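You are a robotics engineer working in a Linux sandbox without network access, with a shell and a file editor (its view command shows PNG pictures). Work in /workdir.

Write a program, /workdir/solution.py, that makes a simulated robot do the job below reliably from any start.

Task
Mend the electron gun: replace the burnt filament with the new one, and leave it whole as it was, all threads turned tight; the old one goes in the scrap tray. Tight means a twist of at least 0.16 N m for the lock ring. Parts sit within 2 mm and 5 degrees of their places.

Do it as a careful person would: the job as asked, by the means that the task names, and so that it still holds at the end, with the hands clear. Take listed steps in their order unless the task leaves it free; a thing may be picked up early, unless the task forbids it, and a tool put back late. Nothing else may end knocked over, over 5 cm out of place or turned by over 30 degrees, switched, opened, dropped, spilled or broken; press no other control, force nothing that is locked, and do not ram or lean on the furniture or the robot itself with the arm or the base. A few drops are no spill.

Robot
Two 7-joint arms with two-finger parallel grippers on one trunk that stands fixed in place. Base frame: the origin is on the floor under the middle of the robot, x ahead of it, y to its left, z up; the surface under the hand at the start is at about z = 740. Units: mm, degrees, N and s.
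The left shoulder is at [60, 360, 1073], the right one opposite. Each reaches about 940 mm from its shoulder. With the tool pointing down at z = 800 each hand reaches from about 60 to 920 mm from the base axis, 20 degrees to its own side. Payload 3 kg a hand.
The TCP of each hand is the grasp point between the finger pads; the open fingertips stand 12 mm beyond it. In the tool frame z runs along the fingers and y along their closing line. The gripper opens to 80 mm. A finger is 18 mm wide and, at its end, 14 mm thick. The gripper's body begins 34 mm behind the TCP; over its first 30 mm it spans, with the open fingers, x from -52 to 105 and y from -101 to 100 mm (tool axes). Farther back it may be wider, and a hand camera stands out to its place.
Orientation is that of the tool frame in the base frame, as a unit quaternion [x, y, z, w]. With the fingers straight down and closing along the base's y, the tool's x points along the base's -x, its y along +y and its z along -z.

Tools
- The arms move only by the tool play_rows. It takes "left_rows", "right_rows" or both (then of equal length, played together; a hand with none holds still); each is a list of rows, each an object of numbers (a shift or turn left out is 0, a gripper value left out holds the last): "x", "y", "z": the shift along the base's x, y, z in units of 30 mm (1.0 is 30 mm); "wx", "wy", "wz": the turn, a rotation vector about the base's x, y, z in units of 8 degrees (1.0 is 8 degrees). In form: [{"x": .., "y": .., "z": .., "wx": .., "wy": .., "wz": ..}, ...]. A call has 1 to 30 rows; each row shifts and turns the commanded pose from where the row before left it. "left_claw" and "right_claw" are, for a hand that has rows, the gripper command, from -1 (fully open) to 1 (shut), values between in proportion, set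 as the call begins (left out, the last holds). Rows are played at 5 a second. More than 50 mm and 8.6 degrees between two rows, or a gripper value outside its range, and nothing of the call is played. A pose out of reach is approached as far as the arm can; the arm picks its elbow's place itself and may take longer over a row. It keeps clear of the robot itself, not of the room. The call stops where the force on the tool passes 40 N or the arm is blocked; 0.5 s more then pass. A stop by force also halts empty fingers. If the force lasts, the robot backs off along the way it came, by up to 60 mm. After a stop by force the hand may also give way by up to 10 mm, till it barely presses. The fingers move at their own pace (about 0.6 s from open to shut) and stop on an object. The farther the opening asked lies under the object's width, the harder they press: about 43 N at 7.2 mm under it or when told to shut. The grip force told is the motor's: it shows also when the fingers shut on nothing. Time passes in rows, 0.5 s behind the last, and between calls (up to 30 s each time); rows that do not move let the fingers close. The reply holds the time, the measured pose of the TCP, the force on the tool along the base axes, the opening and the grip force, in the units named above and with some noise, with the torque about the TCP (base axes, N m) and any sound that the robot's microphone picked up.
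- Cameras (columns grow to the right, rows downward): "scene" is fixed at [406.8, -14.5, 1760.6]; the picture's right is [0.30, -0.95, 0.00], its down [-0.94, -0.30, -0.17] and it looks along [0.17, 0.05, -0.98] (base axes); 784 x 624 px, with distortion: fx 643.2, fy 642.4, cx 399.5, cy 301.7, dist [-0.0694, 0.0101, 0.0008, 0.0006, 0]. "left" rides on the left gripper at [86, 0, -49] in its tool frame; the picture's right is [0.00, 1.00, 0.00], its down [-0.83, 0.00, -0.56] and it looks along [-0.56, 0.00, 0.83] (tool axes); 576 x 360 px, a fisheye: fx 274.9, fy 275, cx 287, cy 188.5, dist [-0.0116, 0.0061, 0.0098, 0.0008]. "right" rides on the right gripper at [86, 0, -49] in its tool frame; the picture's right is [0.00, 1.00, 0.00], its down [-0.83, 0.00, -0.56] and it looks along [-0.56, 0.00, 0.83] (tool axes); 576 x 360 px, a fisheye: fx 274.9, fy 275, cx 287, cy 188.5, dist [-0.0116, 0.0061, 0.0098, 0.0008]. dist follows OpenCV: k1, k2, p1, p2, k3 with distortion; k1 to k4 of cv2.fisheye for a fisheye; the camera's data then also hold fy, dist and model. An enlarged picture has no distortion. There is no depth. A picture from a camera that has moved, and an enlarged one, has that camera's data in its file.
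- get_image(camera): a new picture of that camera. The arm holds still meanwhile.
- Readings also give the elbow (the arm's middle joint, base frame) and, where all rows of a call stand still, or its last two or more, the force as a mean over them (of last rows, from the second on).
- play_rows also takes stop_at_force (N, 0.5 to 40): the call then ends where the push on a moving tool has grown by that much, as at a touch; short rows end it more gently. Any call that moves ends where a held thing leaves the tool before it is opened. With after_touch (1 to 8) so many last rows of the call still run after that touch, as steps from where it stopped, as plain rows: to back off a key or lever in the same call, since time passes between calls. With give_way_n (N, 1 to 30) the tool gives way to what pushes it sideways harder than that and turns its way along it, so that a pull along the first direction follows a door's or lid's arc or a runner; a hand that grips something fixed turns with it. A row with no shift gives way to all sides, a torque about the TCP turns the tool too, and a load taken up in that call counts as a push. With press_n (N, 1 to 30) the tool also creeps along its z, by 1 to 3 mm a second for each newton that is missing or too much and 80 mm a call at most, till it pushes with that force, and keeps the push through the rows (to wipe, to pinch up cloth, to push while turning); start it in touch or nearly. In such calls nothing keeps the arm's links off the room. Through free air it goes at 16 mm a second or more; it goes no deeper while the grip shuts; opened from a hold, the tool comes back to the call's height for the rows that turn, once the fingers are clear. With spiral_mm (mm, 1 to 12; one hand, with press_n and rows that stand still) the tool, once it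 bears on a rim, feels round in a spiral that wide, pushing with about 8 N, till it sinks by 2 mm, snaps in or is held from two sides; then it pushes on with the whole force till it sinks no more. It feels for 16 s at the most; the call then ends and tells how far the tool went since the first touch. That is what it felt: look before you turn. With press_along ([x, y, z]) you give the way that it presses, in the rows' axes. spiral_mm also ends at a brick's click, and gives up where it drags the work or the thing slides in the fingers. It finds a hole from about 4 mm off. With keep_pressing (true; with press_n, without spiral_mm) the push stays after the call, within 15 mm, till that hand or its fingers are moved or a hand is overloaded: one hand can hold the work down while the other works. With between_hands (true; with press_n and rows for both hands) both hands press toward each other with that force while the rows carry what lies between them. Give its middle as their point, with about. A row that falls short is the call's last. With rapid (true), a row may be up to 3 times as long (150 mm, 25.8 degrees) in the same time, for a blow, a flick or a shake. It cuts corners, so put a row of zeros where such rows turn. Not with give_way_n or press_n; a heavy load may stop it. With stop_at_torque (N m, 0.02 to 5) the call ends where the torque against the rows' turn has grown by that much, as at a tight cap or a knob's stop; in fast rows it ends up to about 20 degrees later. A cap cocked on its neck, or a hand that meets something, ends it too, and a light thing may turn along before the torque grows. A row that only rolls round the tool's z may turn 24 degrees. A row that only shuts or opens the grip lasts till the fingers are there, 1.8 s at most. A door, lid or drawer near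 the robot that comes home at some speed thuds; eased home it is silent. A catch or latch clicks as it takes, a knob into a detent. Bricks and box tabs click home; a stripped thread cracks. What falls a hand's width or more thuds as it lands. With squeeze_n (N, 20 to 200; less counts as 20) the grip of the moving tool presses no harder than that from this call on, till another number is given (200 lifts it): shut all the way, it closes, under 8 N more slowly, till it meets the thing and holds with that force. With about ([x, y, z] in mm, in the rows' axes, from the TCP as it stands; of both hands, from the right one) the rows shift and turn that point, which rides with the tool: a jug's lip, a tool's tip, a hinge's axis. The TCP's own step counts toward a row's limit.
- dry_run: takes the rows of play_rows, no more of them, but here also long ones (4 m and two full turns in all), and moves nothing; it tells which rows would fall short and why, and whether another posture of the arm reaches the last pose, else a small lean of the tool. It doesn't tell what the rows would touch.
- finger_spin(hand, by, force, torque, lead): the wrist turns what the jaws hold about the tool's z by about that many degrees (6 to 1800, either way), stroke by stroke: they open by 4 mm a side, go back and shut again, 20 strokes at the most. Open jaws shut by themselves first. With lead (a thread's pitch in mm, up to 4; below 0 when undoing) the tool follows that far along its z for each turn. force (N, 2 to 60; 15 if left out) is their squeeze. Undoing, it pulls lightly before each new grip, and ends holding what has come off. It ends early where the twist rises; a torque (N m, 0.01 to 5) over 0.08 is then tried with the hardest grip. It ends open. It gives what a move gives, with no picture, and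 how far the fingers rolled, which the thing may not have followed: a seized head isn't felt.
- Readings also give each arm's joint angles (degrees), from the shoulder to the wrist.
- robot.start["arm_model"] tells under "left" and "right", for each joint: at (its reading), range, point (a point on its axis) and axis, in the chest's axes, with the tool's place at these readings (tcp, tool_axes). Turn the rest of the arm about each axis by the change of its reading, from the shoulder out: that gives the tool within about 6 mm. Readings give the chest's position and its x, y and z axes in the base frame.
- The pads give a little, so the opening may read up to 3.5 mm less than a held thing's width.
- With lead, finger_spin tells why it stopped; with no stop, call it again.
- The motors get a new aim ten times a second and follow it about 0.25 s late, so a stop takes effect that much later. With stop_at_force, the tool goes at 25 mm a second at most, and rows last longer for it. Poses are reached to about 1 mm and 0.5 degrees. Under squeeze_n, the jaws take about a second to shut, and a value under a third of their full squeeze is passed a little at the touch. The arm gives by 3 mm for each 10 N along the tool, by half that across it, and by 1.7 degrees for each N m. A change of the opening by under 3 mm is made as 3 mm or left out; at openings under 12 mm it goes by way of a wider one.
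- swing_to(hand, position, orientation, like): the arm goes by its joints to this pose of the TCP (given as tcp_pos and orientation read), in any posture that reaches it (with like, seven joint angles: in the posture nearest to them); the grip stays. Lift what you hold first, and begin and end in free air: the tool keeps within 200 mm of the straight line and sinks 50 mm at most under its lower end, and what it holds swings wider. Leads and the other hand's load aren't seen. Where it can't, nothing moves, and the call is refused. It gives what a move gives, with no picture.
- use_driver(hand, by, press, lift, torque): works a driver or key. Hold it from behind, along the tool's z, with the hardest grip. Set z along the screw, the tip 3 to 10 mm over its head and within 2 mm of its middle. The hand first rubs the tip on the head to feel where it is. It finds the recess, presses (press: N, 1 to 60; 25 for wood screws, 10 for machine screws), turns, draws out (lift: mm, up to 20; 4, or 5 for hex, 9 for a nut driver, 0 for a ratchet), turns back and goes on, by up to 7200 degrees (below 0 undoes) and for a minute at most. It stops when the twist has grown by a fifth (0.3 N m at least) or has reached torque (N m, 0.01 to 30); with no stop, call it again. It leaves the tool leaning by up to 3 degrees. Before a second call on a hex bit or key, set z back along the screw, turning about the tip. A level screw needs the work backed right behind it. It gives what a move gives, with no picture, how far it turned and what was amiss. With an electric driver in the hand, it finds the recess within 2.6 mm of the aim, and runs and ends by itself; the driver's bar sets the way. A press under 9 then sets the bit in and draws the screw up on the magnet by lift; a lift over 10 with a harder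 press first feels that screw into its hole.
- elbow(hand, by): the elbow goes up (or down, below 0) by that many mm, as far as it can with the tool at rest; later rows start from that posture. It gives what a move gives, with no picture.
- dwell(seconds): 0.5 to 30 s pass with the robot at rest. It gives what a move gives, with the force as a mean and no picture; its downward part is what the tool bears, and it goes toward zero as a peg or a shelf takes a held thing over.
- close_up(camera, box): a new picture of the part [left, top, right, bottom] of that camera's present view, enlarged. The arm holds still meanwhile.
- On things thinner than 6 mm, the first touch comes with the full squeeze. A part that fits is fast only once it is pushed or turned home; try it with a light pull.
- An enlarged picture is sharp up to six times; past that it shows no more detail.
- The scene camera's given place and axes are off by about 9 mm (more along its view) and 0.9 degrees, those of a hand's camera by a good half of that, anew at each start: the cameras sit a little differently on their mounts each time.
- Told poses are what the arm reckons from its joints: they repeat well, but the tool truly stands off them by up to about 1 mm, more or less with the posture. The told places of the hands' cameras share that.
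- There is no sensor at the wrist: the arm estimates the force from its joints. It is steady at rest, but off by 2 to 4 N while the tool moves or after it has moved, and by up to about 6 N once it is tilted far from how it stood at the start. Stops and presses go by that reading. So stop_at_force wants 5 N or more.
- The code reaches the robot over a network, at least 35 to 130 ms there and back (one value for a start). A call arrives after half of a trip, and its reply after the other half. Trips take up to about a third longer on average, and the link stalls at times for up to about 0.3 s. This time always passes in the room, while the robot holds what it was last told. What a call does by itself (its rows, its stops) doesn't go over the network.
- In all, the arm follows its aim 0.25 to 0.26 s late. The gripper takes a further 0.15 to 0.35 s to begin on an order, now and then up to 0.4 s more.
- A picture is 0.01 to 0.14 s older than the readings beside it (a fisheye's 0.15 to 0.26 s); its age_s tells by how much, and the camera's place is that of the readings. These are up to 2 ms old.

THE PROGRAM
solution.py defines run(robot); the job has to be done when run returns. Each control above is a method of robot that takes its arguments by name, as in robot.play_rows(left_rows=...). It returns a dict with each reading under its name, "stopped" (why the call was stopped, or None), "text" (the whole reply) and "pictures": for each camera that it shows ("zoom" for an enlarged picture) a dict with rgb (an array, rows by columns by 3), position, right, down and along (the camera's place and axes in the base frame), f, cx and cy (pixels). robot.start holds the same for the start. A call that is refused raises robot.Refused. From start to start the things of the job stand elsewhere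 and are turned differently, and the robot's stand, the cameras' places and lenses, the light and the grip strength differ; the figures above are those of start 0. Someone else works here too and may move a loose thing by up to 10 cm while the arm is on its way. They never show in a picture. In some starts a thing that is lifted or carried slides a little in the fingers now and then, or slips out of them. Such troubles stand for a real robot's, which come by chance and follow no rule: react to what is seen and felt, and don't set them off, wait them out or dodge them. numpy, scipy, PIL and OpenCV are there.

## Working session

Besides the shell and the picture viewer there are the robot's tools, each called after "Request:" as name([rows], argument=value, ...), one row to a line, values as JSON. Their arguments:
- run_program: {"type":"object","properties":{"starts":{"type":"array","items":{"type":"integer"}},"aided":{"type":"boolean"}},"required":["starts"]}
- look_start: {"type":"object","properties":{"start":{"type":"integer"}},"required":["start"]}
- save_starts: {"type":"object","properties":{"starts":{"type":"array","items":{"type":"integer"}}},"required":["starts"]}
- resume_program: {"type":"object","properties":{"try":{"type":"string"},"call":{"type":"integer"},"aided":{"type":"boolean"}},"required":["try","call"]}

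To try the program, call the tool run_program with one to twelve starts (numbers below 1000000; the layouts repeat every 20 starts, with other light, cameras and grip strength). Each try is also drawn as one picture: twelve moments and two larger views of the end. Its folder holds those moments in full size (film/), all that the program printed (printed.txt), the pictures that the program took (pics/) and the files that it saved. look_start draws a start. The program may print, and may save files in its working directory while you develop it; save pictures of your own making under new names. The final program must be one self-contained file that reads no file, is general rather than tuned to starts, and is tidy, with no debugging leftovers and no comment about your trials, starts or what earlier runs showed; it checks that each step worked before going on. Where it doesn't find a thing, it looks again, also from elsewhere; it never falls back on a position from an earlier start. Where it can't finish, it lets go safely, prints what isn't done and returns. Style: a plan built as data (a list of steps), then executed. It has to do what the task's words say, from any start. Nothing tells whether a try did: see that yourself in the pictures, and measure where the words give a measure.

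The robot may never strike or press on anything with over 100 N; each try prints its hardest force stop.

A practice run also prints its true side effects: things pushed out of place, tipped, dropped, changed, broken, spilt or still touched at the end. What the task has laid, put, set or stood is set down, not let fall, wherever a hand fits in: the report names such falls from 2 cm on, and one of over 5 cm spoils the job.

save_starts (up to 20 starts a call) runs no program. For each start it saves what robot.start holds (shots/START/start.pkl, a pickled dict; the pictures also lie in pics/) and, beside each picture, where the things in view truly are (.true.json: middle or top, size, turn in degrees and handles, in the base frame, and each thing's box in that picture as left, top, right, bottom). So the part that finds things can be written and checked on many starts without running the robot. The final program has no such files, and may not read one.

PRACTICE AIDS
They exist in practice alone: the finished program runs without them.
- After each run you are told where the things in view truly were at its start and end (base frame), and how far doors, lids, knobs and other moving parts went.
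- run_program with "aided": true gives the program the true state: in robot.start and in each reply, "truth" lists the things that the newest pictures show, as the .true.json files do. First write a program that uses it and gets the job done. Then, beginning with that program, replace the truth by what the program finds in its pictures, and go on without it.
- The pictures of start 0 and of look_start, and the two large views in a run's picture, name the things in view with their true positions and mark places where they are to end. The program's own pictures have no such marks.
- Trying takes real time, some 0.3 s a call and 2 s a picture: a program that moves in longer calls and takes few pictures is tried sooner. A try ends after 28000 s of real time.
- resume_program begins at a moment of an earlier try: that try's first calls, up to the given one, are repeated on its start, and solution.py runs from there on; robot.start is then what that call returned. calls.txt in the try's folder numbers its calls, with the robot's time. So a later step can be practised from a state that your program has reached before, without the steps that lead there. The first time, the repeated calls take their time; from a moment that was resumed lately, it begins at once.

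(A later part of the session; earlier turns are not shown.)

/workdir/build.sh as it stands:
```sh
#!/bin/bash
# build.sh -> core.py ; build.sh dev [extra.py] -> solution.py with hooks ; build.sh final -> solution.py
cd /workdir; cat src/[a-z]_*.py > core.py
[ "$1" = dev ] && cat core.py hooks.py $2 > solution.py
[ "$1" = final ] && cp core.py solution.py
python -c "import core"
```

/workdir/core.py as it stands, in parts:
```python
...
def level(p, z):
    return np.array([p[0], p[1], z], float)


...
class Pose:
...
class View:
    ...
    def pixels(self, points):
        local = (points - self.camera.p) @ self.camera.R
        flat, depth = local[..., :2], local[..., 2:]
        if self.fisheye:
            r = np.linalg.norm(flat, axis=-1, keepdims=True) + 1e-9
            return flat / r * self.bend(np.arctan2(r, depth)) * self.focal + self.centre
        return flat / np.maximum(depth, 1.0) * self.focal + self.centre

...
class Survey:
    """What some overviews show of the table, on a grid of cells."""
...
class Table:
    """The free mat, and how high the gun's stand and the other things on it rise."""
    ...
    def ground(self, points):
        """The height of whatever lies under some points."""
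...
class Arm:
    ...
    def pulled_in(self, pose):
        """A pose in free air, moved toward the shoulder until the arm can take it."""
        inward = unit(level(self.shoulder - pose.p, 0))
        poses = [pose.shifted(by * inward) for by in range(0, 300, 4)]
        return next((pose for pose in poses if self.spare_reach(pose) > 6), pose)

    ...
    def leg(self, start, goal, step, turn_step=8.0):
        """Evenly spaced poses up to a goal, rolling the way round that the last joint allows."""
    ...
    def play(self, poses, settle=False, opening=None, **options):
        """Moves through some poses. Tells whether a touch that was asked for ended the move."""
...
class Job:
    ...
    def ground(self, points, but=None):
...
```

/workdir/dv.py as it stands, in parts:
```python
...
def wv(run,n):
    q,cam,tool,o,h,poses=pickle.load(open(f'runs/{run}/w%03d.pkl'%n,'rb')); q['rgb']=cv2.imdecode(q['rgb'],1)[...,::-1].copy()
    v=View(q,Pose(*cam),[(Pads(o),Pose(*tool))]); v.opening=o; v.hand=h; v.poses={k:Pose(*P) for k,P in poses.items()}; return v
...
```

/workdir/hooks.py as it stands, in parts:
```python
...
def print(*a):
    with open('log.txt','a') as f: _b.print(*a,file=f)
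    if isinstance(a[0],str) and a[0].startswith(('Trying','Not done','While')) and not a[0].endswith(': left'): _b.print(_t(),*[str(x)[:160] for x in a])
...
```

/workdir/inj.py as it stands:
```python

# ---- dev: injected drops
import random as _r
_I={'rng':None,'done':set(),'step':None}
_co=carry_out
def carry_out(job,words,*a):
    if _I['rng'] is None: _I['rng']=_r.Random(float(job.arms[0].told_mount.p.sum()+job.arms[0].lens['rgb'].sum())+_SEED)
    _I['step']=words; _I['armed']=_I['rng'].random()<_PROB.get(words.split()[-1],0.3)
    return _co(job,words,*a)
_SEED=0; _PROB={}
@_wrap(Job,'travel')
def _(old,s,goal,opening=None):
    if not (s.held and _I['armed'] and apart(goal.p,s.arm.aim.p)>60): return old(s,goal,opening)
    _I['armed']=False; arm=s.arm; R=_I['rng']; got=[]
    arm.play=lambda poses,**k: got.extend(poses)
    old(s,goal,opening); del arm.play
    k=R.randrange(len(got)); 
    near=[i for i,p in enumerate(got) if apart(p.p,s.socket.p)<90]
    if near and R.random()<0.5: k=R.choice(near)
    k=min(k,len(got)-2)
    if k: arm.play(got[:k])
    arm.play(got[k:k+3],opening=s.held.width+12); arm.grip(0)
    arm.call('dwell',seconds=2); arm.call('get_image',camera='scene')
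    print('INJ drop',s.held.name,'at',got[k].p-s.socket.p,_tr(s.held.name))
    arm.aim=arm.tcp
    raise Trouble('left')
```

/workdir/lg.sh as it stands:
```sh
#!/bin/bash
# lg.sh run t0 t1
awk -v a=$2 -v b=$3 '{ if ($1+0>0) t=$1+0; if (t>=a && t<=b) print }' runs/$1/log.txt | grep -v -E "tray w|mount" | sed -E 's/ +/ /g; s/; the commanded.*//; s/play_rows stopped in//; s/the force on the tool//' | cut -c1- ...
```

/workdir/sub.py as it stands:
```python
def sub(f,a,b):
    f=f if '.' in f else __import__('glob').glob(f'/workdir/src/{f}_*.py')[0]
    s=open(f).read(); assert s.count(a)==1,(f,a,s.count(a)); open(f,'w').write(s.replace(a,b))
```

Request:
run_program(starts=[81,82,83,84,86,88,93,94], aided=true)

```text
start 81: the program crashed; ended at 0 s after 0 calls; force stops 0; side effects: none; picture: runs/018_start81/film.png
truly, at the start (base frame, mm): new filament middle [655.0, -68.0, 753.0], turned 14.0 degrees; dust cover middle [670.0, 50.0, 846.0], turned -90.0 degrees; lock ring middle [670.0, 50.0, 823.0], turned -90.0 degrees; gun scrap top [778.0, -146.0, 744.0], turned -106.0 degrees; filament holder middle [578.0, -119.0, 747.0], turned -63.0 degrees; scrap tray middle [778.0, -146.0, 753.0], turned -106.0 degrees
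truly, at the end (base frame, mm): new filament middle [655.0, -68.0, 753.0], turned 14.0 degrees; dust cover middle [670.0, 50.0, 846.0], turned -90.0 degrees; lock ring middle [670.0, 50.0, 823.0], turned -90.0 degrees; gun scrap top [778.0, -146.0, 744.0], turned -106.0 degrees; filament holder middle [578.0, -119.0, 747.0], turned -63.0 degrees; scrap tray middle [778.0, -146.0, 753.0], turned -106.0 degrees
Traceback (most recent call last):
  File "solution.py", line 1509, in run
    if not carry_out(job, *step):
           ~~~~~~~~~^^^^^^^^^^^^
  File "solution.py", line 1595, in carry_out
    return _co(job,words,*a)
  File "solution.py", line 1498, in carry_out
    skill(job, *parts)
    ~~~~~^^^^^^^^^^^^^
  File "solution.py", line 1348, in find_things
    self.arm.withdraw()
    ~~~~~~~~~~~~~~~~~^^
  File "solution.py", line 918, in withdraw
    self.climb(HIGH)
    ~~~~~~~~~~^^^^^^
  File "solution.py", line 912, in climb
    self.play(map(self.pulled_in, self.leg(self.aim, Pose(level(self.aim.p, z), self.aim.R), step)))
    ~~~~~~~~~^^^^^^^^^^^^^^^^^^^^^^^^^^^^^^^^^^^^^^^^^^^^^^^^^^^^^^^^^^^^^^^^^^^^^^^^^^^^^^^^^^^^^^^
  File "solution.py", line 886, in play
    poses = list(poses) + poses[-1:] * 2 * settle
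                          ~~~~~^^^^^
TypeError: 'map' object is not subscriptable

start 82: the program crashed; ended at 194 s after 73 calls; force stops 0; side effects: none; picture: runs/018_start82/film.png
truly, at the start (base frame, mm): new filament middle [526.0, -31.0, 753.0], turned 149.0 degrees; dust cover middle [620.0, 100.0, 846.0], turned -90.0 degrees; lock ring middle [620.0, 100.0, 823.0], turned -90.0 degrees; gun scrap top [689.0, -147.0, 744.0], turned -58.0 degrees; scrap tray middle [689.0, -147.0, 753.0], turned -58.0 degrees; filament holder middle [704.0, -4.0, 747.0], turned -112.0 degrees
truly, at the end (base frame, mm): new filament middle [526.0, -31.0, 753.0], turned 149.0 degrees; grid cup middle [620.0, 100.0, 840.0], turned -90.0 degrees; dust cover middle [485.0, 186.0, 754.0], turned -91.0 degrees; lock ring middle [460.0, 101.0, 748.0], turned 87.0 degrees; gun scrap top [689.0, -147.0, 744.0], turned -58.0 degrees; filament holder middle [704.0, -4.0, 747.0], turned -112.0 degrees; scrap tray middle [689.0, -147.0, 753.0], turned -58.0 degrees
Traceback (most recent call last):
  File "solution.py", line 1509, in run
    if not carry_out(job, *step):
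           ~~~~~~~~~^^^^^^^^^^^^
  File "solution.py", line 1595, in carry_out
    return _co(job,words,*a)
  File "solution.py", line 1497, in carry_out
    job.recover()
    ~~~~~~~~~~~^^
  File "solution.py", line 1453, in recover
    arm.climb(min(arm.aim.p[2] + 35, HIGH), 12)
    ~~~~~~~~~^^^^^^^^^^^^^^^^^^^^^^^^^^^^^^^^^^
  File "solution.py", line 912, in climb
    self.play(map(self.pulled_in, self.leg(self.aim, Pose(level(self.aim.p, z), self.aim.R), step)))
    ~~~~~~~~~^^^^^^^^^^^^^^^^^^^^^^^^^^^^^^^^^^^^^^^^^^^^^^^^^^^^^^^^^^^^^^^^^^^^^^^^^^^^^^^^^^^^^^^
  File "solution.py", line 886, in play
    poses = list(poses) + poses[-1:] * 2 * settle
                          ~~~~~^^^^^
TypeError: 'map' object is not subscriptable

start 83: the program crashed; ended at 287 s after 158 calls; force stops 0; side effects: none; picture: runs/018_start83/film.png
truly, at the start (base frame, mm): new filament middle [527.0, -97.0, 753.0], turned 58.0 degrees; dust cover middle [570.0, 200.0, 846.0], turned -90.0 degrees; lock ring middle [570.0, 200.0, 823.0], turned -90.0 degrees; gun scrap top [634.0, 11.0, 744.0], turned -93.0 degrees; scrap tray middle [634.0, 11.0, 753.0], turned -93.0 degrees; leaflet middle [765.0, 304.0, 873.0], turned -93.0 degrees; filament holder middle [521.0, 18.0, 747.0], turned -70.0 degrees
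truly, at the end (base frame, mm): new filament middle [570.0, 200.0, 830.0], turned 90.0 degrees; spacer ring middle [450.0, 45.0, 744.0], turned -92.0 degrees; grid cup middle [360.0, 163.0, 755.0], turned -90.0 degrees; dust cover middle [435.0, 115.0, 754.0], turned -90.0 degrees; lock ring middle [422.0, 315.0, 748.0], turned 15.0 degrees; burnt filament middle [637.0, 11.0, 757.0], turned 165.0 degrees; gun scrap top [634.0, 11.0, 744.0], turned -93.0 degrees; leaflet middle [765.0, 304.0, 873.0], turned -93.0 degrees; filament holder middle [521.0, 18.0, 747.0], turned -70.0 degrees; scrap tray middle [634.0, 11.0, 753.0], turned -93.0 degrees
Traceback (most recent call last):
  File "solution.py", line 1509, in run
    if not carry_out(job, *step):
           ~~~~~~~~~^^^^^^^^^^^^
  File "solution.py", line 1595, in carry_out
    return _co(job,words,*a)
  File "solution.py", line 1497, in carry_out
    job.recover()
    ~~~~~~~~~~~^^
  File "solution.py", line 1453, in recover
    arm.climb(min(arm.aim.p[2] + 35, HIGH), 12)
    ~~~~~~~~~^^^^^^^^^^^^^^^^^^^^^^^^^^^^^^^^^^
  File "solution.py", line 912, in climb
    self.play(map(self.pulled_in, self.leg(self.aim, Pose(level(self.aim.p, z), self.aim.R), step)))
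    ~~~~~~~~~^^^^^^^^^^^^^^^^^^^^^^^^^^^^^^^^^^^^^^^^^^^^^^^^^^^^^^^^^^^^^^^^^^^^^^^^^^^^^^^^^^^^^^^
  File "solution.py", line 886, in play
    poses = list(poses) + poses[-1:] * 2 * settle
                          ~~~~~^^^^^
TypeError: 'map' object is not subscriptable

start 84: the program crashed; ended at 173 s after 64 calls; force stops 0; side effects: none; picture: runs/018_start84/film.png
truly, at the start (base frame, mm): new filament middle [560.0, -47.0, 753.0], turned -161.0 degrees; dust cover middle [720.0, 100.0, 846.0], turned -90.0 degrees; lock ring middle [720.0, 100.0, 823.0], turned -90.0 degrees; gun scrap top [763.0, -189.0, 744.0], turned -57.0 degrees; filament holder middle [702.0, -49.0, 747.0], turned -87.0 degrees; scrap tray middle [763.0, -189.0, 753.0], turned -57.0 degrees
truly, at the end (base frame, mm): new filament middle [560.0, -47.0, 753.0], turned -161.0 degrees; grid cup middle [720.0, 100.0, 840.0], turned -90.0 degrees; dust cover middle [624.0, 228.0, 754.0], turned -90.0 degrees; lock ring middle [497.0, 164.0, 748.0], turned 15.0 degrees; gun scrap top [763.0, -189.0, 744.0], turned -57.0 degrees; filament holder middle [702.0, -49.0, 747.0], turned -87.0 degrees; leaflet middle [985.0, 92.0, 873.0], turned -86.0 degrees; scrap tray middle [763.0, -189.0, 753.0], turned -57.0 degrees
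Traceback (most recent call last):
  File "solution.py", line 1509, in run
    if not carry_out(job, *step):
           ~~~~~~~~~^^^^^^^^^^^^
  File "solution.py", line 1595, in carry_out
    return _co(job,words,*a)
  File "solution.py", line 1497, in carry_out
    job.recover()
    ~~~~~~~~~~~^^
  File "solution.py", line 1453, in recover
    arm.climb(min(arm.aim.p[2] + 35, HIGH), 12)
    ~~~~~~~~~^^^^^^^^^^^^^^^^^^^^^^^^^^^^^^^^^^
  File "solution.py", line 912, in climb
    self.play(map(self.pulled_in, self.leg(self.aim, Pose(level(self.aim.p, z), self.aim.R), step)))
    ~~~~~~~~~^^^^^^^^^^^^^^^^^^^^^^^^^^^^^^^^^^^^^^^^^^^^^^^^^^^^^^^^^^^^^^^^^^^^^^^^^^^^^^^^^^^^^^^
  File "solution.py", line 886, in play
    poses = list(poses) + poses[-1:] * 2 * settle
                          ~~~~~^^^^^
TypeError: 'map' object is not subscriptable

start 86: the program crashed; ended at 0 s after 0 calls; force stops 0; side effects: none; picture: runs/018_start86/film.png
truly, at the start (base frame, mm): new filament middle [427.0, -126.0, 753.0], turned -91.0 degrees; dust cover middle [570.0, 0.0, 846.0], turned -90.0 degrees; lock ring middle [570.0, 0.0, 823.0], turned -90.0 degrees; gun scrap top [695.0, -143.0, 744.0], turned 0.0 degrees; filament holder middle [535.0, -205.0, 747.0], turned -90.0 degrees; scrap tray middle [695.0, -143.0, 753.0], turned 0.0 degrees; leaflet middle [877.0, -55.0, 873.0], turned -90.0 degrees
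truly, at the end (base frame, mm): new filament middle [427.0, -126.0, 753.0], turned -91.0 degrees; dust cover middle [570.0, 0.0, 846.0], turned -90.0 degrees; lock ring middle [570.0, 0.0, 823.0], turned -90.0 degrees; gun scrap top [695.0, -143.0, 744.0], turned 0.0 degrees; filament holder middle [535.0, -205.0, 747.0], turned -90.0 degrees; scrap tray middle [695.0, -143.0, 753.0], turned 0.0 degrees; leaflet middle [877.0, -55.0, 873.0], turned -90.0 degrees
Traceback (most recent call last):
  File "solution.py", line 1509, in run
    if not carry_out(job, *step):
           ~~~~~~~~~^^^^^^^^^^^^
  File "solution.py", line 1595, in carry_out
    return _co(job,words,*a)
  File "solution.py", line 1498, in carry_out
    skill(job, *parts)
    ~~~~~^^^^^^^^^^^^^
  File "solution.py", line 1348, in find_things
    self.arm.withdraw()
    ~~~~~~~~~~~~~~~~~^^
  File "solution.py", line 918, in withdraw
    self.climb(HIGH)
    ~~~~~~~~~~^^^^^^
  File "solution.py", line 912, in climb
    self.play(map(self.pulled_in, self.leg(self.aim, Pose(level(self.aim.p, z), self.aim.R), step)))
    ~~~~~~~~~^^^^^^^^^^^^^^^^^^^^^^^^^^^^^^^^^^^^^^^^^^^^^^^^^^^^^^^^^^^^^^^^^^^^^^^^^^^^^^^^^^^^^^^
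  File "solution.py", line 886, in play
    poses = list(poses) + poses[-1:] * 2 * settle
                          ~~~~~^^^^^
TypeError: 'map' object is not subscriptable

start 88: the program crashed; ended at 207 s after 94 calls; force stops 0; side effects: none; picture: runs/018_start88/film.png
truly, at the start (base frame, mm): new filament middle [535.0, 49.0, 753.0], turned -13.0 degrees; dust cover middle [570.0, 150.0, 846.0], turned -90.0 degrees; lock ring middle [570.0, 150.0, 823.0], turned -90.0 degrees; gun scrap top [633.0, -42.0, 744.0], turned 114.0 degrees; scrap tray middle [633.0, -42.0, 753.0], turned 114.0 degrees; filament holder middle [485.0, -73.0, 747.0], turned -69.0 degrees; leaflet middle [826.0, 65.0, 873.0], turned -88.0 degrees
truly, at the end (base frame, mm): new filament middle [535.0, 49.0, 753.0], turned -13.0 degrees; spacer ring middle [355.0, 222.0, 744.0], turned -90.0 degrees; grid cup middle [399.0, 63.0, 755.0], turned -90.0 degrees; dust cover middle [440.0, 243.0, 754.0], turned -90.0 degrees; lock ring middle [410.0, 150.0, 748.0], turned -10.0 degrees; burnt filament middle [570.0, 150.0, 830.0], turned -90.0 degrees; gun scrap top [633.0, -42.0, 744.0], turned 114.0 degrees; filament holder middle [485.0, -73.0, 747.0], turned -69.0 degrees; scrap tray middle [633.0, -42.0, 753.0], turned 114.0 degrees
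Traceback (most recent call last):
  File "solution.py", line 1509, in run
    if not carry_out(job, *step):
           ~~~~~~~~~^^^^^^^^^^^^
  File "solution.py", line 1595, in carry_out
    return _co(job,words,*a)
  File "solution.py", line 1497, in carry_out
    job.recover()
    ~~~~~~~~~~~^^
  File "solution.py", line 1453, in recover
    arm.climb(min(arm.aim.p[2] + 35, HIGH), 12)
    ~~~~~~~~~^^^^^^^^^^^^^^^^^^^^^^^^^^^^^^^^^^
  File "solution.py", line 912, in climb
    self.play(map(self.pulled_in, self.leg(self.aim, Pose(level(self.aim.p, z), self.aim.R), step)))
    ~~~~~~~~~^^^^^^^^^^^^^^^^^^^^^^^^^^^^^^^^^^^^^^^^^^^^^^^^^^^^^^^^^^^^^^^^^^^^^^^^^^^^^^^^^^^^^^^
  File "solution.py", line 886, in play
    poses = list(poses) + poses[-1:] * 2 * settle
                          ~~~~~^^^^^
TypeError: 'map' object is not subscriptable

start 93: the program crashed; ended at 0 s after 0 calls; force stops 0; side effects: none; picture: runs/018_start93/film.png
truly, at the start (base frame, mm): new filament middle [496.0, -149.0, 753.0], turned 104.0 degrees; dust cover middle [570.0, 0.0, 846.0], turned -90.0 degrees; lock ring middle [570.0, 0.0, 823.0], turned -90.0 degrees; gun scrap top [722.0, -254.0, 744.0], turned -92.0 degrees; filament holder middle [552.0, -191.0, 747.0], turned -88.0 degrees; scrap tray middle [722.0, -254.0, 753.0], turned -92.0 degrees; leaflet middle [815.0, 35.0, 873.0], turned -88.0 degrees
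truly, at the end (base frame, mm): new filament middle [496.0, -149.0, 753.0], turned 104.0 degrees; dust cover middle [570.0, 0.0, 846.0], turned -90.0 degrees; lock ring middle [570.0, 0.0, 823.0], turned -90.0 degrees; gun scrap top [722.0, -254.0, 744.0], turned -92.0 degrees; filament holder middle [552.0, -191.0, 747.0], turned -88.0 degrees; scrap tray middle [722.0, -254.0, 753.0], turned -92.0 degrees; leaflet middle [815.0, 35.0, 873.0], turned -88.0 degrees
Traceback (most recent call last):
  File "solution.py", line 1509, in run
    if not carry_out(job, *step):
           ~~~~~~~~~^^^^^^^^^^^^
  File "solution.py", line 1595, in carry_out
    return _co(job,words,*a)
  File "solution.py", line 1498, in carry_out
    skill(job, *parts)
    ~~~~~^^^^^^^^^^^^^
  File "solution.py", line 1348, in find_things
    self.arm.withdraw()
    ~~~~~~~~~~~~~~~~~^^
  File "solution.py", line 918, in withdraw
    self.climb(HIGH)
    ~~~~~~~~~~^^^^^^
  File "solution.py", line 912, in climb
    self.play(map(self.pulled_in, self.leg(self.aim, Pose(level(self.aim.p, z), self.aim.R), step)))
    ~~~~~~~~~^^^^^^^^^^^^^^^^^^^^^^^^^^^^^^^^^^^^^^^^^^^^^^^^^^^^^^^^^^^^^^^^^^^^^^^^^^^^^^^^^^^^^^^
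  File "solution.py", line 886, in play
    poses = list(poses) + poses[-1:] * 2 * settle
                          ~~~~~^^^^^
TypeError: 'map' object is not subscriptable

start 94: the program crashed; ended at 0 s after 0 calls; force stops 0; side effects: none; picture: runs/018_start94/film.png
truly, at the start (base frame, mm): new filament middle [455.0, -168.0, 753.0], turned -79.0 degrees; dust cover middle [570.0, 100.0, 846.0], turned -90.0 degrees; lock ring middle [570.0, 100.0, 823.0], turned -90.0 degrees; gun scrap top [620.0, -168.0, 744.0], turned -128.0 degrees; scrap tray middle [620.0, -168.0, 753.0], turned -128.0 degrees; leaflet middle [822.0, 174.0, 873.0], turned -102.0 degrees; filament holder middle [488.0, -27.0, 747.0], turned -94.0 degrees
truly, at the end (base frame, mm): new filament middle [455.0, -168.0, 753.0], turned -79.0 degrees; dust cover middle [570.0, 100.0, 846.0], turned -90.0 degrees; lock ring middle [570.0, 100.0, 823.0], turned -90.0 degrees; gun scrap top [620.0, -168.0, 744.0], turned -128.0 degrees; scrap tray middle [620.0, -168.0, 753.0], turned -128.0 degrees; leaflet middle [822.0, 174.0, 873.0], turned -102.0 degrees; filament holder middle [488.0, -27.0, 747.0], turned -94.0 degrees
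Traceback (most recent call last):
  File "solution.py", line 1509, in run
    if not carry_out(job, *step):
           ~~~~~~~~~^^^^^^^^^^^^
  File "solution.py", line 1595, in carry_out
    return _co(job,words,*a)
  File "solution.py", line 1498, in carry_out
    skill(job, *parts)
    ~~~~~^^^^^^^^^^^^^
  File "solution.py", line 1348, in find_things
    self.arm.withdraw()
    ~~~~~~~~~~~~~~~~~^^
  File "solution.py", line 918, in withdraw
    self.climb(HIGH)
    ~~~~~~~~~~^^^^^^
  File "solution.py", line 912, in climb
    self.play(map(self.pulled_in, self.leg(self.aim, Pose(level(self.aim.p, z), self.aim.R), step)))
    ~~~~~~~~~^^^^^^^^^^^^^^^^^^^^^^^^^^^^^^^^^^^^^^^^^^^^^^^^^^^^^^^^^^^^^^^^^^^^^^^^^^^^^^^^^^^^^^^
  File "solution.py", line 886, in play
    poses = list(poses) + poses[-1:] * 2 * settle
                          ~~~~~^^^^^
TypeError: 'map' object is not subscriptable
```

```bash
cd /workdir && cat > tmp/e1.py <<'E'
from sub import sub
sub('f','''            self.play(map(self.pulled_in, self.leg(self.aim, Pose(level(self.aim.p, z), self.aim.R), step)))''',
'''            top = Pose(level(self.aim.p, z), self.aim.R)
            self.play([self.pulled_in(pose) for pose in self.leg(self.aim, top, step)])''')
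sub('f','poses = list(poses) + poses[-1:] * 2 * settle','poses = poses + poses[-1:] * 2 * settle')
E
python tmp/e1.py; ./build.sh dev inj.py; python -m pyflakes core.py 2>&1 | head; rm -rf runs/018*
```

```text
python3.13: No module named pyflakes
```

Request:
run_program(starts=[82,83,88,93], aided=true)

```text
start 82: the program ran to its end; ended at 359 s after 179 calls; force stops 0; side effects: gun burnt was dropped, not set down; picture: runs/019_start82/film.png
truly, at the start (base frame, mm): new filament middle [526.0, -31.0, 753.0], turned 149.0 degrees; dust cover middle [620.0, 100.0, 846.0], turned -90.0 degrees; lock ring middle [620.0, 100.0, 823.0], turned -90.0 degrees; gun scrap top [689.0, -147.0, 744.0], turned -58.0 degrees; scrap tray middle [689.0, -147.0, 753.0], turned -58.0 degrees; filament holder middle [704.0, -4.0, 747.0], turned -112.0 degrees
truly, at the end (base frame, mm): new filament middle [526.0, -31.0, 753.0], turned 149.0 degrees; spacer ring middle [399.0, 174.0, 744.0], turned -90.0 degrees; grid cup middle [410.0, 41.0, 755.0], turned -90.0 degrees; dust cover middle [462.0, 114.0, 754.0], turned -90.0 degrees; lock ring middle [486.0, 199.0, 748.0], turned 72.0 degrees; burnt filament middle [708.0, -180.0, 756.0], turned -161.0 degrees; gun scrap top [689.0, -147.0, 744.0], turned -58.0 degrees
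 342.8 Trying to put the burnt filament in the scrap tray: the right hand finds no way there
 348.7 Trying to put the burnt filament in the scrap tray: the right hand finds no way there
 350.0 Trying to put the burnt filament in the scrap tray: the right hand finds no way there
 351.3 Trying to put the burnt filament in the scrap tray: the right hand finds no way there
 352.6 Trying to put the burnt filament in the scrap tray: the right hand finds no way there
 353.9 Trying to put the burnt filament in the scrap tray: the right hand finds no way there
 359.1 Not done: put the burnt filament in the scrap tray; find the holes of the socket; plug in the new filament; put back the spacer ring; put back the grid cup; put

start 83: the program ran to its end; ended at 830 s after 407 calls; force stops 2, the hardest at 140 N; side effects: none; picture: runs/019_start83/film.png
truly, at the start (base frame, mm): new filament middle [527.0, -97.0, 753.0], turned 58.0 degrees; dust cover middle [570.0, 200.0, 846.0], turned -90.0 degrees; lock ring middle [570.0, 200.0, 823.0], turned -90.0 degrees; gun scrap top [634.0, 11.0, 744.0], turned -93.0 degrees; scrap tray middle [634.0, 11.0, 753.0], turned -93.0 degrees; leaflet middle [765.0, 304.0, 873.0], turned -93.0 degrees; filament holder middle [521.0, 18.0, 747.0], turned -70.0 degrees
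truly, at the end (base frame, mm): new filament middle [570.0, 200.0, 830.0], turned 90.0 degrees; spacer ring middle [570.0, 200.0, 838.0], turned -81.0 degrees; grid cup middle [570.0, 200.0, 840.0], turned -59.0 degrees; dust cover middle [571.0, 200.0, 846.0], turned -90.0 degrees; lock ring middle [570.0, 200.0, 823.0], turned 25.0 degrees; burnt filament middle [637.0, 11.0, 757.0], turned 179.0 degrees; gun scrap top [634.0, 11.0, 744.0], turned -93.0 degrees
 107.0 Trying to unscrew the lock ring and take it off: stopped in row 4 (right hand): the force on the tool passed its limit at 40 N (the readings are from after the 
 108.2 Trying to unscrew the lock ring and take it off: stopped in row 3 (right hand): the force on the tool passed its limit at 140 N (the readings are from after the
 109.3 Trying to unscrew the lock ring and take it off: the right hand fell short of its aim
 110.2 Trying to unscrew the lock ring and take it off: stopped in row 2 (right hand): the held thing left the tool; the commanded pose is now the measured one

start 88: the program ran to its end; ended at 773 s after 322 calls; force stops 0; side effects: none; picture: runs/019_start88/film.png
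truly, at the start (base frame, mm): new filament middle [535.0, 49.0, 753.0], turned -13.0 degrees; dust cover middle [570.0, 150.0, 846.0], turned -90.0 degrees; lock ring middle [570.0, 150.0, 823.0], turned -90.0 degrees; gun scrap top [633.0, -42.0, 744.0], turned 114.0 degrees; scrap tray middle [633.0, -42.0, 753.0], turned 114.0 degrees; filament holder middle [485.0, -73.0, 747.0], turned -69.0 degrees; leaflet middle [826.0, 65.0, 873.0], turned -88.0 degrees
truly, at the end (base frame, mm): 
 666.7 Trying to put the burnt filament in the scrap tray: the burnt filament is nowhere to be seen
 757.4 Trying to put the burnt filament in the scrap tray: the left hand finds no way there
 761.7 Trying to put the burnt filament in the scrap tray: the left hand finds no way there
 763.0 Trying to put the burnt filament in the scrap tray: the left hand finds no way there
 764.2 Trying to put the burnt filament in the scrap tray: the left hand finds no way there
 765.4 Trying to put the burnt filament in the scrap tray: the left hand finds no way there
 772.8 Not done: put the burnt filament in the scrap tray; find the holes of the socket; plug in the new filament; put back the spacer ring; put back the grid cup; put

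start 93: the program ran to its end; ended at 713 s after 347 calls; force stops 0; side effects: none; picture: runs/019_start93/film.png
truly, at the start (base frame, mm): new filament middle [496.0, -149.0, 753.0], turned 104.0 degrees; dust cover middle [570.0, 0.0, 846.0], turned -90.0 degrees; lock ring middle [570.0, 0.0, 823.0], turned -90.0 degrees; gun scrap top [722.0, -254.0, 744.0], turned -92.0 degrees; filament holder middle [552.0, -191.0, 747.0], turned -88.0 degrees; scrap tray middle [722.0, -254.0, 753.0], turned -92.0 degrees; leaflet middle [815.0, 35.0, 873.0], turned -88.0 degrees
truly, at the end (base frame, mm): new filament middle [570.0, 0.0, 830.0], turned 89.0 degrees; spacer ring middle [569.0, 0.0, 838.0], turned -89.0 degrees; grid cup middle [569.0, 0.0, 840.0], turned -87.0 degrees; dust cover middle [570.0, 0.0, 846.0], turned -89.0 degrees; lock ring middle [570.0, 0.0, 823.0], turned -52.0 degrees; burnt filament middle [731.0, -255.0, 758.0], turned -165.0 degrees; gun scrap top [730.0, -255.0, 744.0], turned -94.0 degrees
 415.7 Trying to put the burnt filament in the scrap tray: the fingers met something beside the burnt filament
```

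```bash
cd /workdir; echo 83; ./lg.sh 019_start83 55 160 190 | head -50; echo 82; ./lg.sh 019_start82 270 346 170 | grep -v "cannot reach" | head -30
```

```text
83
 55.8 feel right [569.3 199.5 828.7] yaw 0 lean 0 off [-0. -0.5 0.3] j7 54.3
 96.1 ! finger_spin ['fingers rolled: -620.0', 'strokes: 4'] [569.8 200.1 832.1] 68.8 [0.9, 0.7, 0.4]
 99.1 saw w14 x1 lock ring [569.4 200.2 826.2] tilt 0.9 share 0.58 truth [570.0, 200.0, 826.0] 0
 104.1 feel right [569.4 200.2 831.7] yaw -135 lean 0 off [-0.2 -0.1 -0.2] j7 -160.8
 107.0 !  row 4 (right hand):  passed its limit [] [568.5 198.6 835.9] 52.8 [0.0, -1.3, -0.9]
Trying to unscrew the lock ring and take it off: stopped in row 4 (right hand):  passed its limit at 40 N (the readings are from after the stop)
 108.2 !  row 3 (right hand):  passed its limit [] [567.2 197.8 847.5] 36.5 [0.2, -0.1, 1.6]
Trying to unscrew the lock ring and take it off: stopped in row 3 (right hand):  passed its limit at 140 N (the readings are from after the stop)
Trying to unscrew the lock ring and take it off: the right hand fell short of its aim
 110.2 !  row 2 (right hand): the held thing left the tool; the comma [] [566.3 196.8 894.4] 0.0 [-0.2, -0.4, 1.2]
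Trying to unscrew the lock ring and take it off: stopped in row 2 (right hand): the held thing left the tool
 120.0 saw w16 x2 lock ring [569.4 200. 825.9] tilt 1.0 share 0.59 truth [570.0, 200.0, 826.0] 0
 129.4 saw w17 x1 lock ring [569.8 199.9 825.9] tilt 0.7 share 0.67 truth [570.0, 200.0, 826.0] 0
 134.3 feel right [569.8 199.9 831.4] yaw -240 lean 0 off [0.3 0.5 0.2] j7 -62.6
82
 272.8 feel right [620.1 99.5 837.8] yaw 59 lean 0 off [-0. -0.5 0.3] j7 -14.4
 275.7 held w30 burnt filament True [-1. -0.1 9.8] askew 0.1 share 0.74 moved [-0.6 -0.1 0.5] w 26.6 spin -30
 279.3 ! play_rows ['heard: thud'] [ 662.9 -147.7 880.7] 39.6 [-2.1, 1.9, 0.4]
INJ drop burnt filament at [ 37. -220.7 54.1] truth [708.0, -180.0, 756.0] 30
Trying to put the burnt filament in the scrap tray: left
 318.8 spots w36 [[705, -183]]
 318.8 spots w36 [[897, -303], [561, 105], [561, 75], [633, 159]]
 342.8 saw w38 x2 burnt filament [ 708.8 -179.7 755.9] tilt 29.6 share 0.66 spin -160 shade 0.28 truth [708.0, -180.0, 756.0] 30
Trying to put the burnt filament in the scrap tray: the right hand finds no way there
Trying to put the burnt filament in the scrap tray: the right hand finds no way there
Trying to put the burnt filament in the scrap tray: the right hand finds no way there
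Trying to put the burnt filament in the scrap tray: the right hand finds no way there
Trying to put the burnt filament in the scrap tray: the right hand finds no way there
Trying to put the burnt filament in the scrap tray: the right hand finds no way there
Not done: put the burnt filament in the scrap tray; find the holes of the socket; plug in the new filament; put back the spacer ring; put back the grid cup; put back the 
```

```bash
cd /workdir; for r in runs/01[569]*; do echo $r $(grep -h "finger_spin" $r/log.txt | grep -E "rolled: -" | sed -E "s/.*finger_spin ([^[]*)\['fingers rolled: (-[0-9]+).*strokes: ([0-9]+)'\] \[[^]]* ([0-9.]+) *\] ([0-9.]+).*/\1|\2|z\4|w\5;/" | cut -c1-90); done
```

```text
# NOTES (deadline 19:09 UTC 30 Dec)
All 20 layouts were shown via save_starts (shots/N) -> no new layout left; use other start numbers & say so.
Stack (table T=740): head top 824 dia44, 2 countersunk holes (11 apart, along base y, gun yaw always -90).
filament: pins 817-824, disc d28 824-833, boss d20 -837, posts -843, wire -847. spacer OD32 833-842. cup d38 flange44 824-855.
lock ring d54 815-831 (off after ~1350deg, finger_spin lead -1.5). cover d45 831-860. nothing was tight (no pull force) in start 0.
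new filament on table: tilt0 (on pins) mostly; 43deg in layouts 7,15; 144deg in 0,10. gun x570-720,y0-200. right arm max reach 807 from shoulder.
picture replies carry no readings. joint7 range [-209,119]; right: +tool z turn = +j7; left mirrored.
stop_at_force w/ 20mm row onto table w/ fingertips -> 40N. use short rows.
lib0.py = exploration helpers. runs/007_start0 call 104 = gun fully stripped (right hand), 006 call 62 = cup off.
runs/015_start61 |-970|z833.2|w68.8; it has come off its thread and is still held |-530|z838.7|w53.8;
runs/015_start63 |-801|z832.3|w68.8; it has come off its thread and is still held |-590|z838.9|w53.2;
runs/015_start64 |-821|z832.9|w68.8; it has come off its thread and is still held |-540|z840.3|w53.6;
runs/015_start65 |-830|z832.7|w68.7; |-659|z836.8|w68.1; it has come off its thread and is still held |-240|z841.9|w51.9;
runs/015_start67 |-980|z832.9|w68.8; it has come off its thread and is still held |-180|z837.9|w53.8;
runs/015_start68 |-980|z833.8|w68.8; it has come off its thread and is still held |-180|z838.6|w53.8;
runs/015_start69 |-970|z833.5|w68.7; it has come off its thread and is still held |-420|z840.7|w53.0;
runs/015_start70 |-960|z834.1|w68.7; |-503|z838.|w67.8; |-772|z845.9|w67.8; it turns too hard, or the strokes slip, at about 0.54 N m |-15|z849.4|w66.3; |-760|z852.5|w57.0; it has come off its thread and is still held |-441|z842.1|w53.4;
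runs/015_start72 |-980|z832.6|w68.9; it has come off its thread and is still held |-420|z838.7|w53.2;
runs/015_start73 |-980|z832.9|w68.6; |-502|z836.2|w68.0; it has come off its thread and is still held |-250|z842.1|w53.1;
runs/015_start75 |-980|z834.2|w68.8; it has come off its thread and is still held |-170|z839.4|w54.0;
runs/015_start76 |-840|z831.8|w68.8; it has come off its thread and is still held |-360|z837.1|w53.8;
runs/016_start81 |-620|z832.1|w68.8; it has come off its thread and is still held |-620|z839.8|w53.6;
runs/016_start82 |-620|z832.1|w68.9; |-620|z835.5|w67.7;
runs/016_start83 |-620|z832.8|w68.8; |-620|z835.3|w68.8;
runs/016_start84 |-620|z831.3|w68.9; it has come off its thread and is still held |-620|z838.6|w53.5;
runs/016_start86 |-620|z831.5|w65.9; |-620|z835.5|w67.1;
runs/016_start88 |-620|z832.6|w68.8; it has come off its thread and is still held |-570|z839.7|w53.7;
runs/016_start93 |-620|z832.5|w68.8; |-620|z834.6|w68.4;
runs/016_start94 |-620|z832.6|w68.8; it has come off its thread and is still held |-590|z840.|w53.6;
runs/019_start82 |-620|z832.1|w68.9; |-620|z835.1|w68.4;
runs/019_start83 |-620|z832.1|w68.8; |-620|z834.|w68.8;
runs/019_start88 |-620|z832.5|w68.1; |-620|z834.9|w67.1;
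runs/019_start93 |-620|z832.4|w68.8; it has come off its thread and is still held |-590|z838.8|w52.0;
```

```bash
cd /workdir && ls runs/019_start83 | grep -v "^w" ; grep -n -E "^ *(3[5-9]|4[0-9])[ .:]" runs/019_start83/calls.txt | cut -c1-220; grep -n "def pick" -A22 tmp/src_v1/g_job.py | head -60
```

```text
calls.txt
film
film.png
log.txt
pics
printed.txt
solution.py
35:35 38.9 s dry_run
36:36 42.1 s play_rows
37:37 44.7 s play_rows
38:38 45.8 s play_rows
39:39 47.3 s play_rows
40:40 47.4 s close_up
41:41 48.0 s dry_run
42:42 50.8 s play_rows
43:43 50.9 s close_up
44:44 51.7 s dry_run
45:45 52.4 s play_rows
46:46 55.8 s play_rows
47:47 96.1 s finger_spin
48:48 96.8 s play_rows
49:49 97.2 s dry_run
277:    def pick(self, part):
278-        arm = self.arm
279-        if not self.straddle(part):
280-            return
281-        in_hand = arm.tcp.inverse() @ self.poses[part]
282-        if part.pitch and self.on_gun(part, part.entry) and not self.unscrew(part):
283-            return
284-        arm.grip(0)
285-        if not part.width - 5 < arm.opening < 2 * part.shape.radius + 3:
286-            arm.grip(part.opening)
287-            raise Trouble(f"the fingers missed the {part.name}")
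288-        del self.poses[part]
289-        self.held, self.in_hand = part, in_hand.shifted(-Y * in_hand(Z * part.band)[1])
290-        arm.rise(self.sunk([arm.aim], self.in_hand(part.shape.hull))[0] + 18, 8)
291-
292-    def release(self):
293-        """Opens the fingers, backs off and looks how the part has settled."""
294-        self.check_grip()
295-        part, self.held = self.held, None
296-        self.poses[part] = self.arm.tcp @ self.in_hand
297-        self.arm.grip(part.opening)
298-        self.arm.rise(HOVER, 15, settle=True)
299-        self.find(part)
```

```bash
cd /workdir; sed -n 50,60p runs/019_start83/calls.txt; cp solution.py tmp/sol_dev.py; cat > solution.py <<'E'
import numpy as np
def run(robot):
    def go(rows,**k):
        r=robot.play_rows(right_rows=rows,**k); print(k,len(rows),(r['stopped'] or '')[:90],r['right_tcp_pos'],r['right_force'],r['right_ft_torque'],r['right_gripper_width'],r['right_grasp_force']); return r
    go([{}]*3)
    for sq in (20,40):
        go([{}],right_claw=1,squeeze_n=sq); go([{}]*3)
        for i in range(5):
            r=go([{'z':0.5/30},{},{},{}])
            if r['stopped']: break
        go([{}],right_claw=-0.7); go([{'z':-2.5/30},{},{}])
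    go([{}],right_claw=1,squeeze_n=20); go([{'z':0.4/30}]*15,stop_at_force=6); go([{}]*3)
    go([{}],right_claw=-0.7)
E
```

```text
50 99.1 s play_rows
51 99.1 s close_up
52 100.0 s dry_run
53 100.8 s play_rows
54 104.1 s play_rows
55 105.8 s play_rows
56 107.0 s play_rows
57 108.2 s play_rows
58 109.3 s play_rows
59 110.2 s play_rows
60 111.3 s play_rows
```

Request:
resume_program(try="019_start83", call=54, aided=true)

```text
start 83: the program ran to its end; ended at 135 s after 23 calls; force stops 0; side effects: none; picture: runs/020_start83/film.png
truly, at the start (base frame, mm): new filament middle [527.0, -97.0, 753.0], turned 58.0 degrees; dust cover middle [570.0, 200.0, 846.0], turned -90.0 degrees; lock ring middle [570.0, 200.0, 823.0], turned -90.0 degrees; gun scrap top [634.0, 11.0, 744.0], turned -93.0 degrees; scrap tray middle [634.0, 11.0, 753.0], turned -93.0 degrees; leaflet middle [765.0, 304.0, 873.0], turned -93.0 degrees; filament holder middle [521.0, 18.0, 747.0], turned -70.0 degrees
truly, at the end (base frame, mm): new filament middle [527.0, -97.0, 753.0], turned 58.0 degrees; grid cup middle [570.0, 200.0, 840.0], turned -90.0 degrees; dust cover middle [423.0, 261.0, 754.0], turned -90.0 degrees; lock ring middle [570.0, 200.0, 826.0], turned 170.0 degrees; gun scrap top [634.0, 11.0, 744.0], turned -93.0 degrees; filament holder middle [521.0, 18.0, 747.0], turned -70.0 degrees; leaflet middle [765.0, 304.0, 873.0], turned -93.0 degrees; scrap tray middle [634.0, 11.0, 753.0], turned -93.0 degrees
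{} 3  [569.4, 200.2, 831.7] [0.7, -0.6, -0.4] [-0.13, 0.11, 0.16] 68.8 0.1
{'right_claw': 1, 'squeeze_n': 20} 1  [569.8, 199.8, 831.7] [1.9, -2.7, -0.6] [0.08, 0.03, 0.29] 53.6 18.6
{} 3  [569.8, 199.8, 831.7] [1.9, -2.7, -0.6] [0.07, 0.04, 0.3] 53.6 19.1
{} 4  [569.8, 199.8, 831.7] [1.9, -2.7, -0.6] [0.07, 0.04, 0.29] 53.6 19.1
{} 4  [569.8, 199.8, 831.7] [2.4, -2.0, -0.6] [0.08, 0.03, 0.28] 53.6 18.7
{} 4  [569.8, 199.8, 831.7] [2.4, -1.9, -0.6] [0.07, 0.03, 0.29] 53.6 19.2
{} 4  [569.8, 199.8, 831.7] [3.1, -1.1, -1.8] [0.07, -0.02, 0.27] 53.6 19.1
{} 4  [569.8, 199.8, 831.7] [3.1, -1.1, -1.8] [0.05, -0.02, 0.27] 53.6 19.5
{'right_claw': -0.7} 1  [568.9, 200.5, 833.8] [0.1, 0.7, -0.5] [0.08, -0.1, 0.02] 67.6 0.1
{} 3  [569.1, 200.5, 831.5] [0.3, 0.1, 0.4] [0.06, -0.01, 0.1] 67.6 0.2
{'right_claw': 1, 'squeeze_n': 40} 1  [569.8, 199.7, 831.5] [1.9, -2.1, 0.8] [-0.12, 0.06, 0.24] 53.6 40.9
{} 3  [569.8, 199.7, 831.5] [2.1, -1.9, 0.6] [-0.12, 0.06, 0.24] 53.6 40.4
{} 4  [569.8, 199.7, 831.5] [2.1, -1.9, 0.6] [-0.13, 0.08, 0.25] 53.6 40.0
{} 4  [569.8, 199.7, 831.5] [2.7, -1.3, 0.6] [-0.11, 0.06, 0.22] 53.6 39.8
{} 4  [569.8, 199.7, 831.5] [2.6, -1.4, 0.7] [-0.11, 0.06, 0.22] 53.6 39.5
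{} 4  [569.8, 199.7, 831.5] [3.2, -0.7, -0.7] [-0.1, 0.04, 0.21] 53.6 39.9
{} 4  [569.8, 199.7, 831.5] [3.3, -0.7, -0.6] [-0.1, 0.05, 0.23] 53.6 39.8
{'right_claw': -0.7} 1  [569.4, 200.2, 834.1] [-0.1, 0.5, 0.4] [-0.23, -0.13, 0.14] 68.4 0.0
{} 3  [569.5, 200.2, 831.8] [0.2, 0.3, 0.7] [-0.12, -0.01, 0.28] 68.4 0.1
{'right_claw': 1, 'squeeze_n': 20} 1  [569.8, 199.9, 831.9] [2.1, -1.8, 1.0] [-0.02, -0.06, 0.3] 53.6 19.9
{'stop_at_force': 6} 15 stopped in row 9 (right hand): the force on the tool changed by as much as was asked; the  [569.9, 199.9, 831.9] [1.0, -0.4, 1.0] [-0.03, -0.04, 0.29] 53.6 20.1
{} 3  [569.9, 199.9, 831.9] [0.8, 0.1, 1.0] [-0.03, -0.06, 0.3] 53.6 19.7
{'right_claw': -0.7} 1  [569.2, 200.4, 831.9] [1.0, -0.6, 1.1] [0.1, 0.03, 0.12] 67.6 0.1
```

```bash
cd /workdir && grep -c "cannot reach" runs/019_start82/log.txt; ./lg.sh 019_start88 205 760 150 | grep -v "cannot reach" | head -40; cat > t21.py <<'E'
from dv import *
import sys
def show(run,n,gun):
    vs=[wv(run,n-k) for k in (3,2,1,0)]; vs.sort(key=lambda v:v.hand); S=Survey(vs,740); T=Table(S,np.array(gun,float))
    P=np.dstack([S.PLACES,np.full(S.PLACES.shape[:2],740.)])
    rgb=np.zeros(P.shape,np.uint8)
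    for v,u in zip(vs,S.usable):
        px=v.pixels(P).astype(np.float32); ok=cv2.remap(u.astype(np.uint8),px,None,0)>0; rgb[ok]=cv2.remap(v.rgb,px,None,1)[ok]
    h=(T.ground(P.reshape(-1,3))-740).reshape(P.shape[:2])
    hm=cv2.applyColorMap((np.sqrt(h/270)*255).astype('uint8'),cv2.COLORMAP_TURBO)[...,::-1]
    return np.hstack([rgb[::-1,::-1],hm[::-1,::-1]])
if __name__=='__main__':
    a=sys.argv[1:]; ims=[show(a[i],int(a[i+1]),(float(a[i+2]),float(a[i+3]),824)) for i in range(0,len(a),4)]
    cv2.imwrite('tmp/a.png',np.vstack(ims)[...,::-1])
E
```

```text
0
 207.2 feel right [399.2 32.5 758.9] yaw -240 lean -0 off [0.2 0.2 0.9] j7 -50.3
 209.9 saw w20 x1 grid cup [399.2 33.3 755.7] tilt 0.2 share 0.55 truth [399.0, 33.0, 755.0] 0
Done: take off the grid cup
 213.0 saw w21 x1 spacer ring [570.3 150.2 837.6] tilt 0.2 share 0.77 truth [570.0, 150.0, 838.0] 0
 218.2 feel right [570.3 150.2 846.1] yaw -240 lean 0 off [ 0.1 0.3 -0.1] j7 -63.7
 220.9 held w22 spacer ring True [ 0.5 -0.1 8. ] askew 0.3 share 0.81 moved [ 0.2 -0.1 -0.4] w 30.9 
INJ drop spacer ring at [-229.5 17.9 -38.5] truth [316.0, 204.0, 744.0] 180
Trying to take off the spacer ring: left
 239.4 NO w24 x2 spacer ring [326.5 184.4 759.4] tilt 81.2 share 0.14 truth [316.0, 204.0, 744.0] 180
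 265.9 spots w28 [[318, 201]]
 265.9 spots w28 [[318, 198]]
 295.4 saw w30 x2 spacer ring [317. 203.7 744.9] tilt 0.4 share 0.75 truth [316.0, 204.0, 744.0] 180
 300.0 saw w31 x1 spacer ring [316.4 204. 744.4] tilt 0.3 share 0.77 truth [316.0, 204.0, 744.0] 180
 305.0 feel right [316.4 204. 752.9] yaw 90 lean 0 off [ 0.8 -0.3 0.3] j7 -9.0
 307.5 held w32 spacer ring True [-0.3 -0.1 8.3] askew 0.3 share 0.81 moved [-0. -0.1 -0.5] w 30.8 
 311.6 feel right [329.9 203.7 752.2] yaw 90 lean -0 off [-0.1 0.6 1. ] j7 -10.2
 314.3 saw w33 x1 spacer ring [329.5 204.6 744.7] tilt 0.3 share 0.78 
Done: take off the spacer ring
 317.6 saw w34 x1 burnt filament [570.5 150.1 831.1] tilt 0.2 share 0.60 spin 92 shade 0.32 
 320.8 saw w35 x1 burnt filament [570.3 150. 830.6] tilt 0.1 share 0.63 spin 91 shade 0.28 
 326.9 feel right [570.3 150. 837.6] yaw -239 lean 0 off [-0. -0. 0.6] j7 -63.3
 329.6 held w36 burnt filament True [-0. -0. 9.3] askew 0.1 share 0.67 moved [-0.1 -0. -0.2] w 26.7 spin -150
INJ drop burnt filament at [ 1.1 -12.1 40.4] 
Trying to put the burnt filament in the scrap tray: left
 349.4 NO w38 x2 burnt filament [565. 129. 768.9] tilt 110.8 share 0.00 
 374.0 spots w42 []
 374.0 spots w42 [[516, 111], [510, 162], [519, 192], [618, 195]]
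 404.3 NO w44 x2 burnt filament [516.4 100.7 751.8] tilt 128.5 share 0.15 spin 180 shade 0.39 
 423.7 NO w46 x2 burnt filament [525. 167. 760.3] tilt 138.5 share 0.00 
 442.0 NO w48 x2 burnt filament [579.6 124.9 784.3] tilt 138.5 share 0.00 
 457.0 NO w50 x2 burnt filament [569.2 130.9 775.3] tilt 138.5 share 0.00 
 470.4 NO w52 x2 burnt filament [595.7 83.8 765.7] tilt 119.2 share 0.14 spin 103 shade 0.31 
 507.6 NO w56 x2 burnt filament [590.6 139.9 784.3] tilt 96.9 share 0.00 
 524.4 NO w58 x2 burnt filament [605.3 94.4 762.9] tilt 99.1 share 0.17 spin -83 shade 0.27 
 541.9 NO w60 x2 burnt filament [552.2 139.9 776.8] tilt 124.6 share 0.00 
 556.5 NO w62 x2 burnt filament [539.9 100.1 767.3] tilt 129.1 share 0.11 spin 58 shade 0.22 
 576.2 NO w64 x2 burnt filament [596.6 158.3 784.3] tilt 138.5 share 0.00 
 591.4 NO w66 x2 burnt filament [623.2 121.5 757.3] tilt 121.3 share 0.22 spin -9 shade 0.26 
 609.4 NO w68 x2 burnt filament [552.2 149.3 788.8] tilt 124.6 share 0.00 
 628.6 NO w70 x2 burnt filament [582.6 174.3 784.3] tilt 138.5 share 0.00 
```

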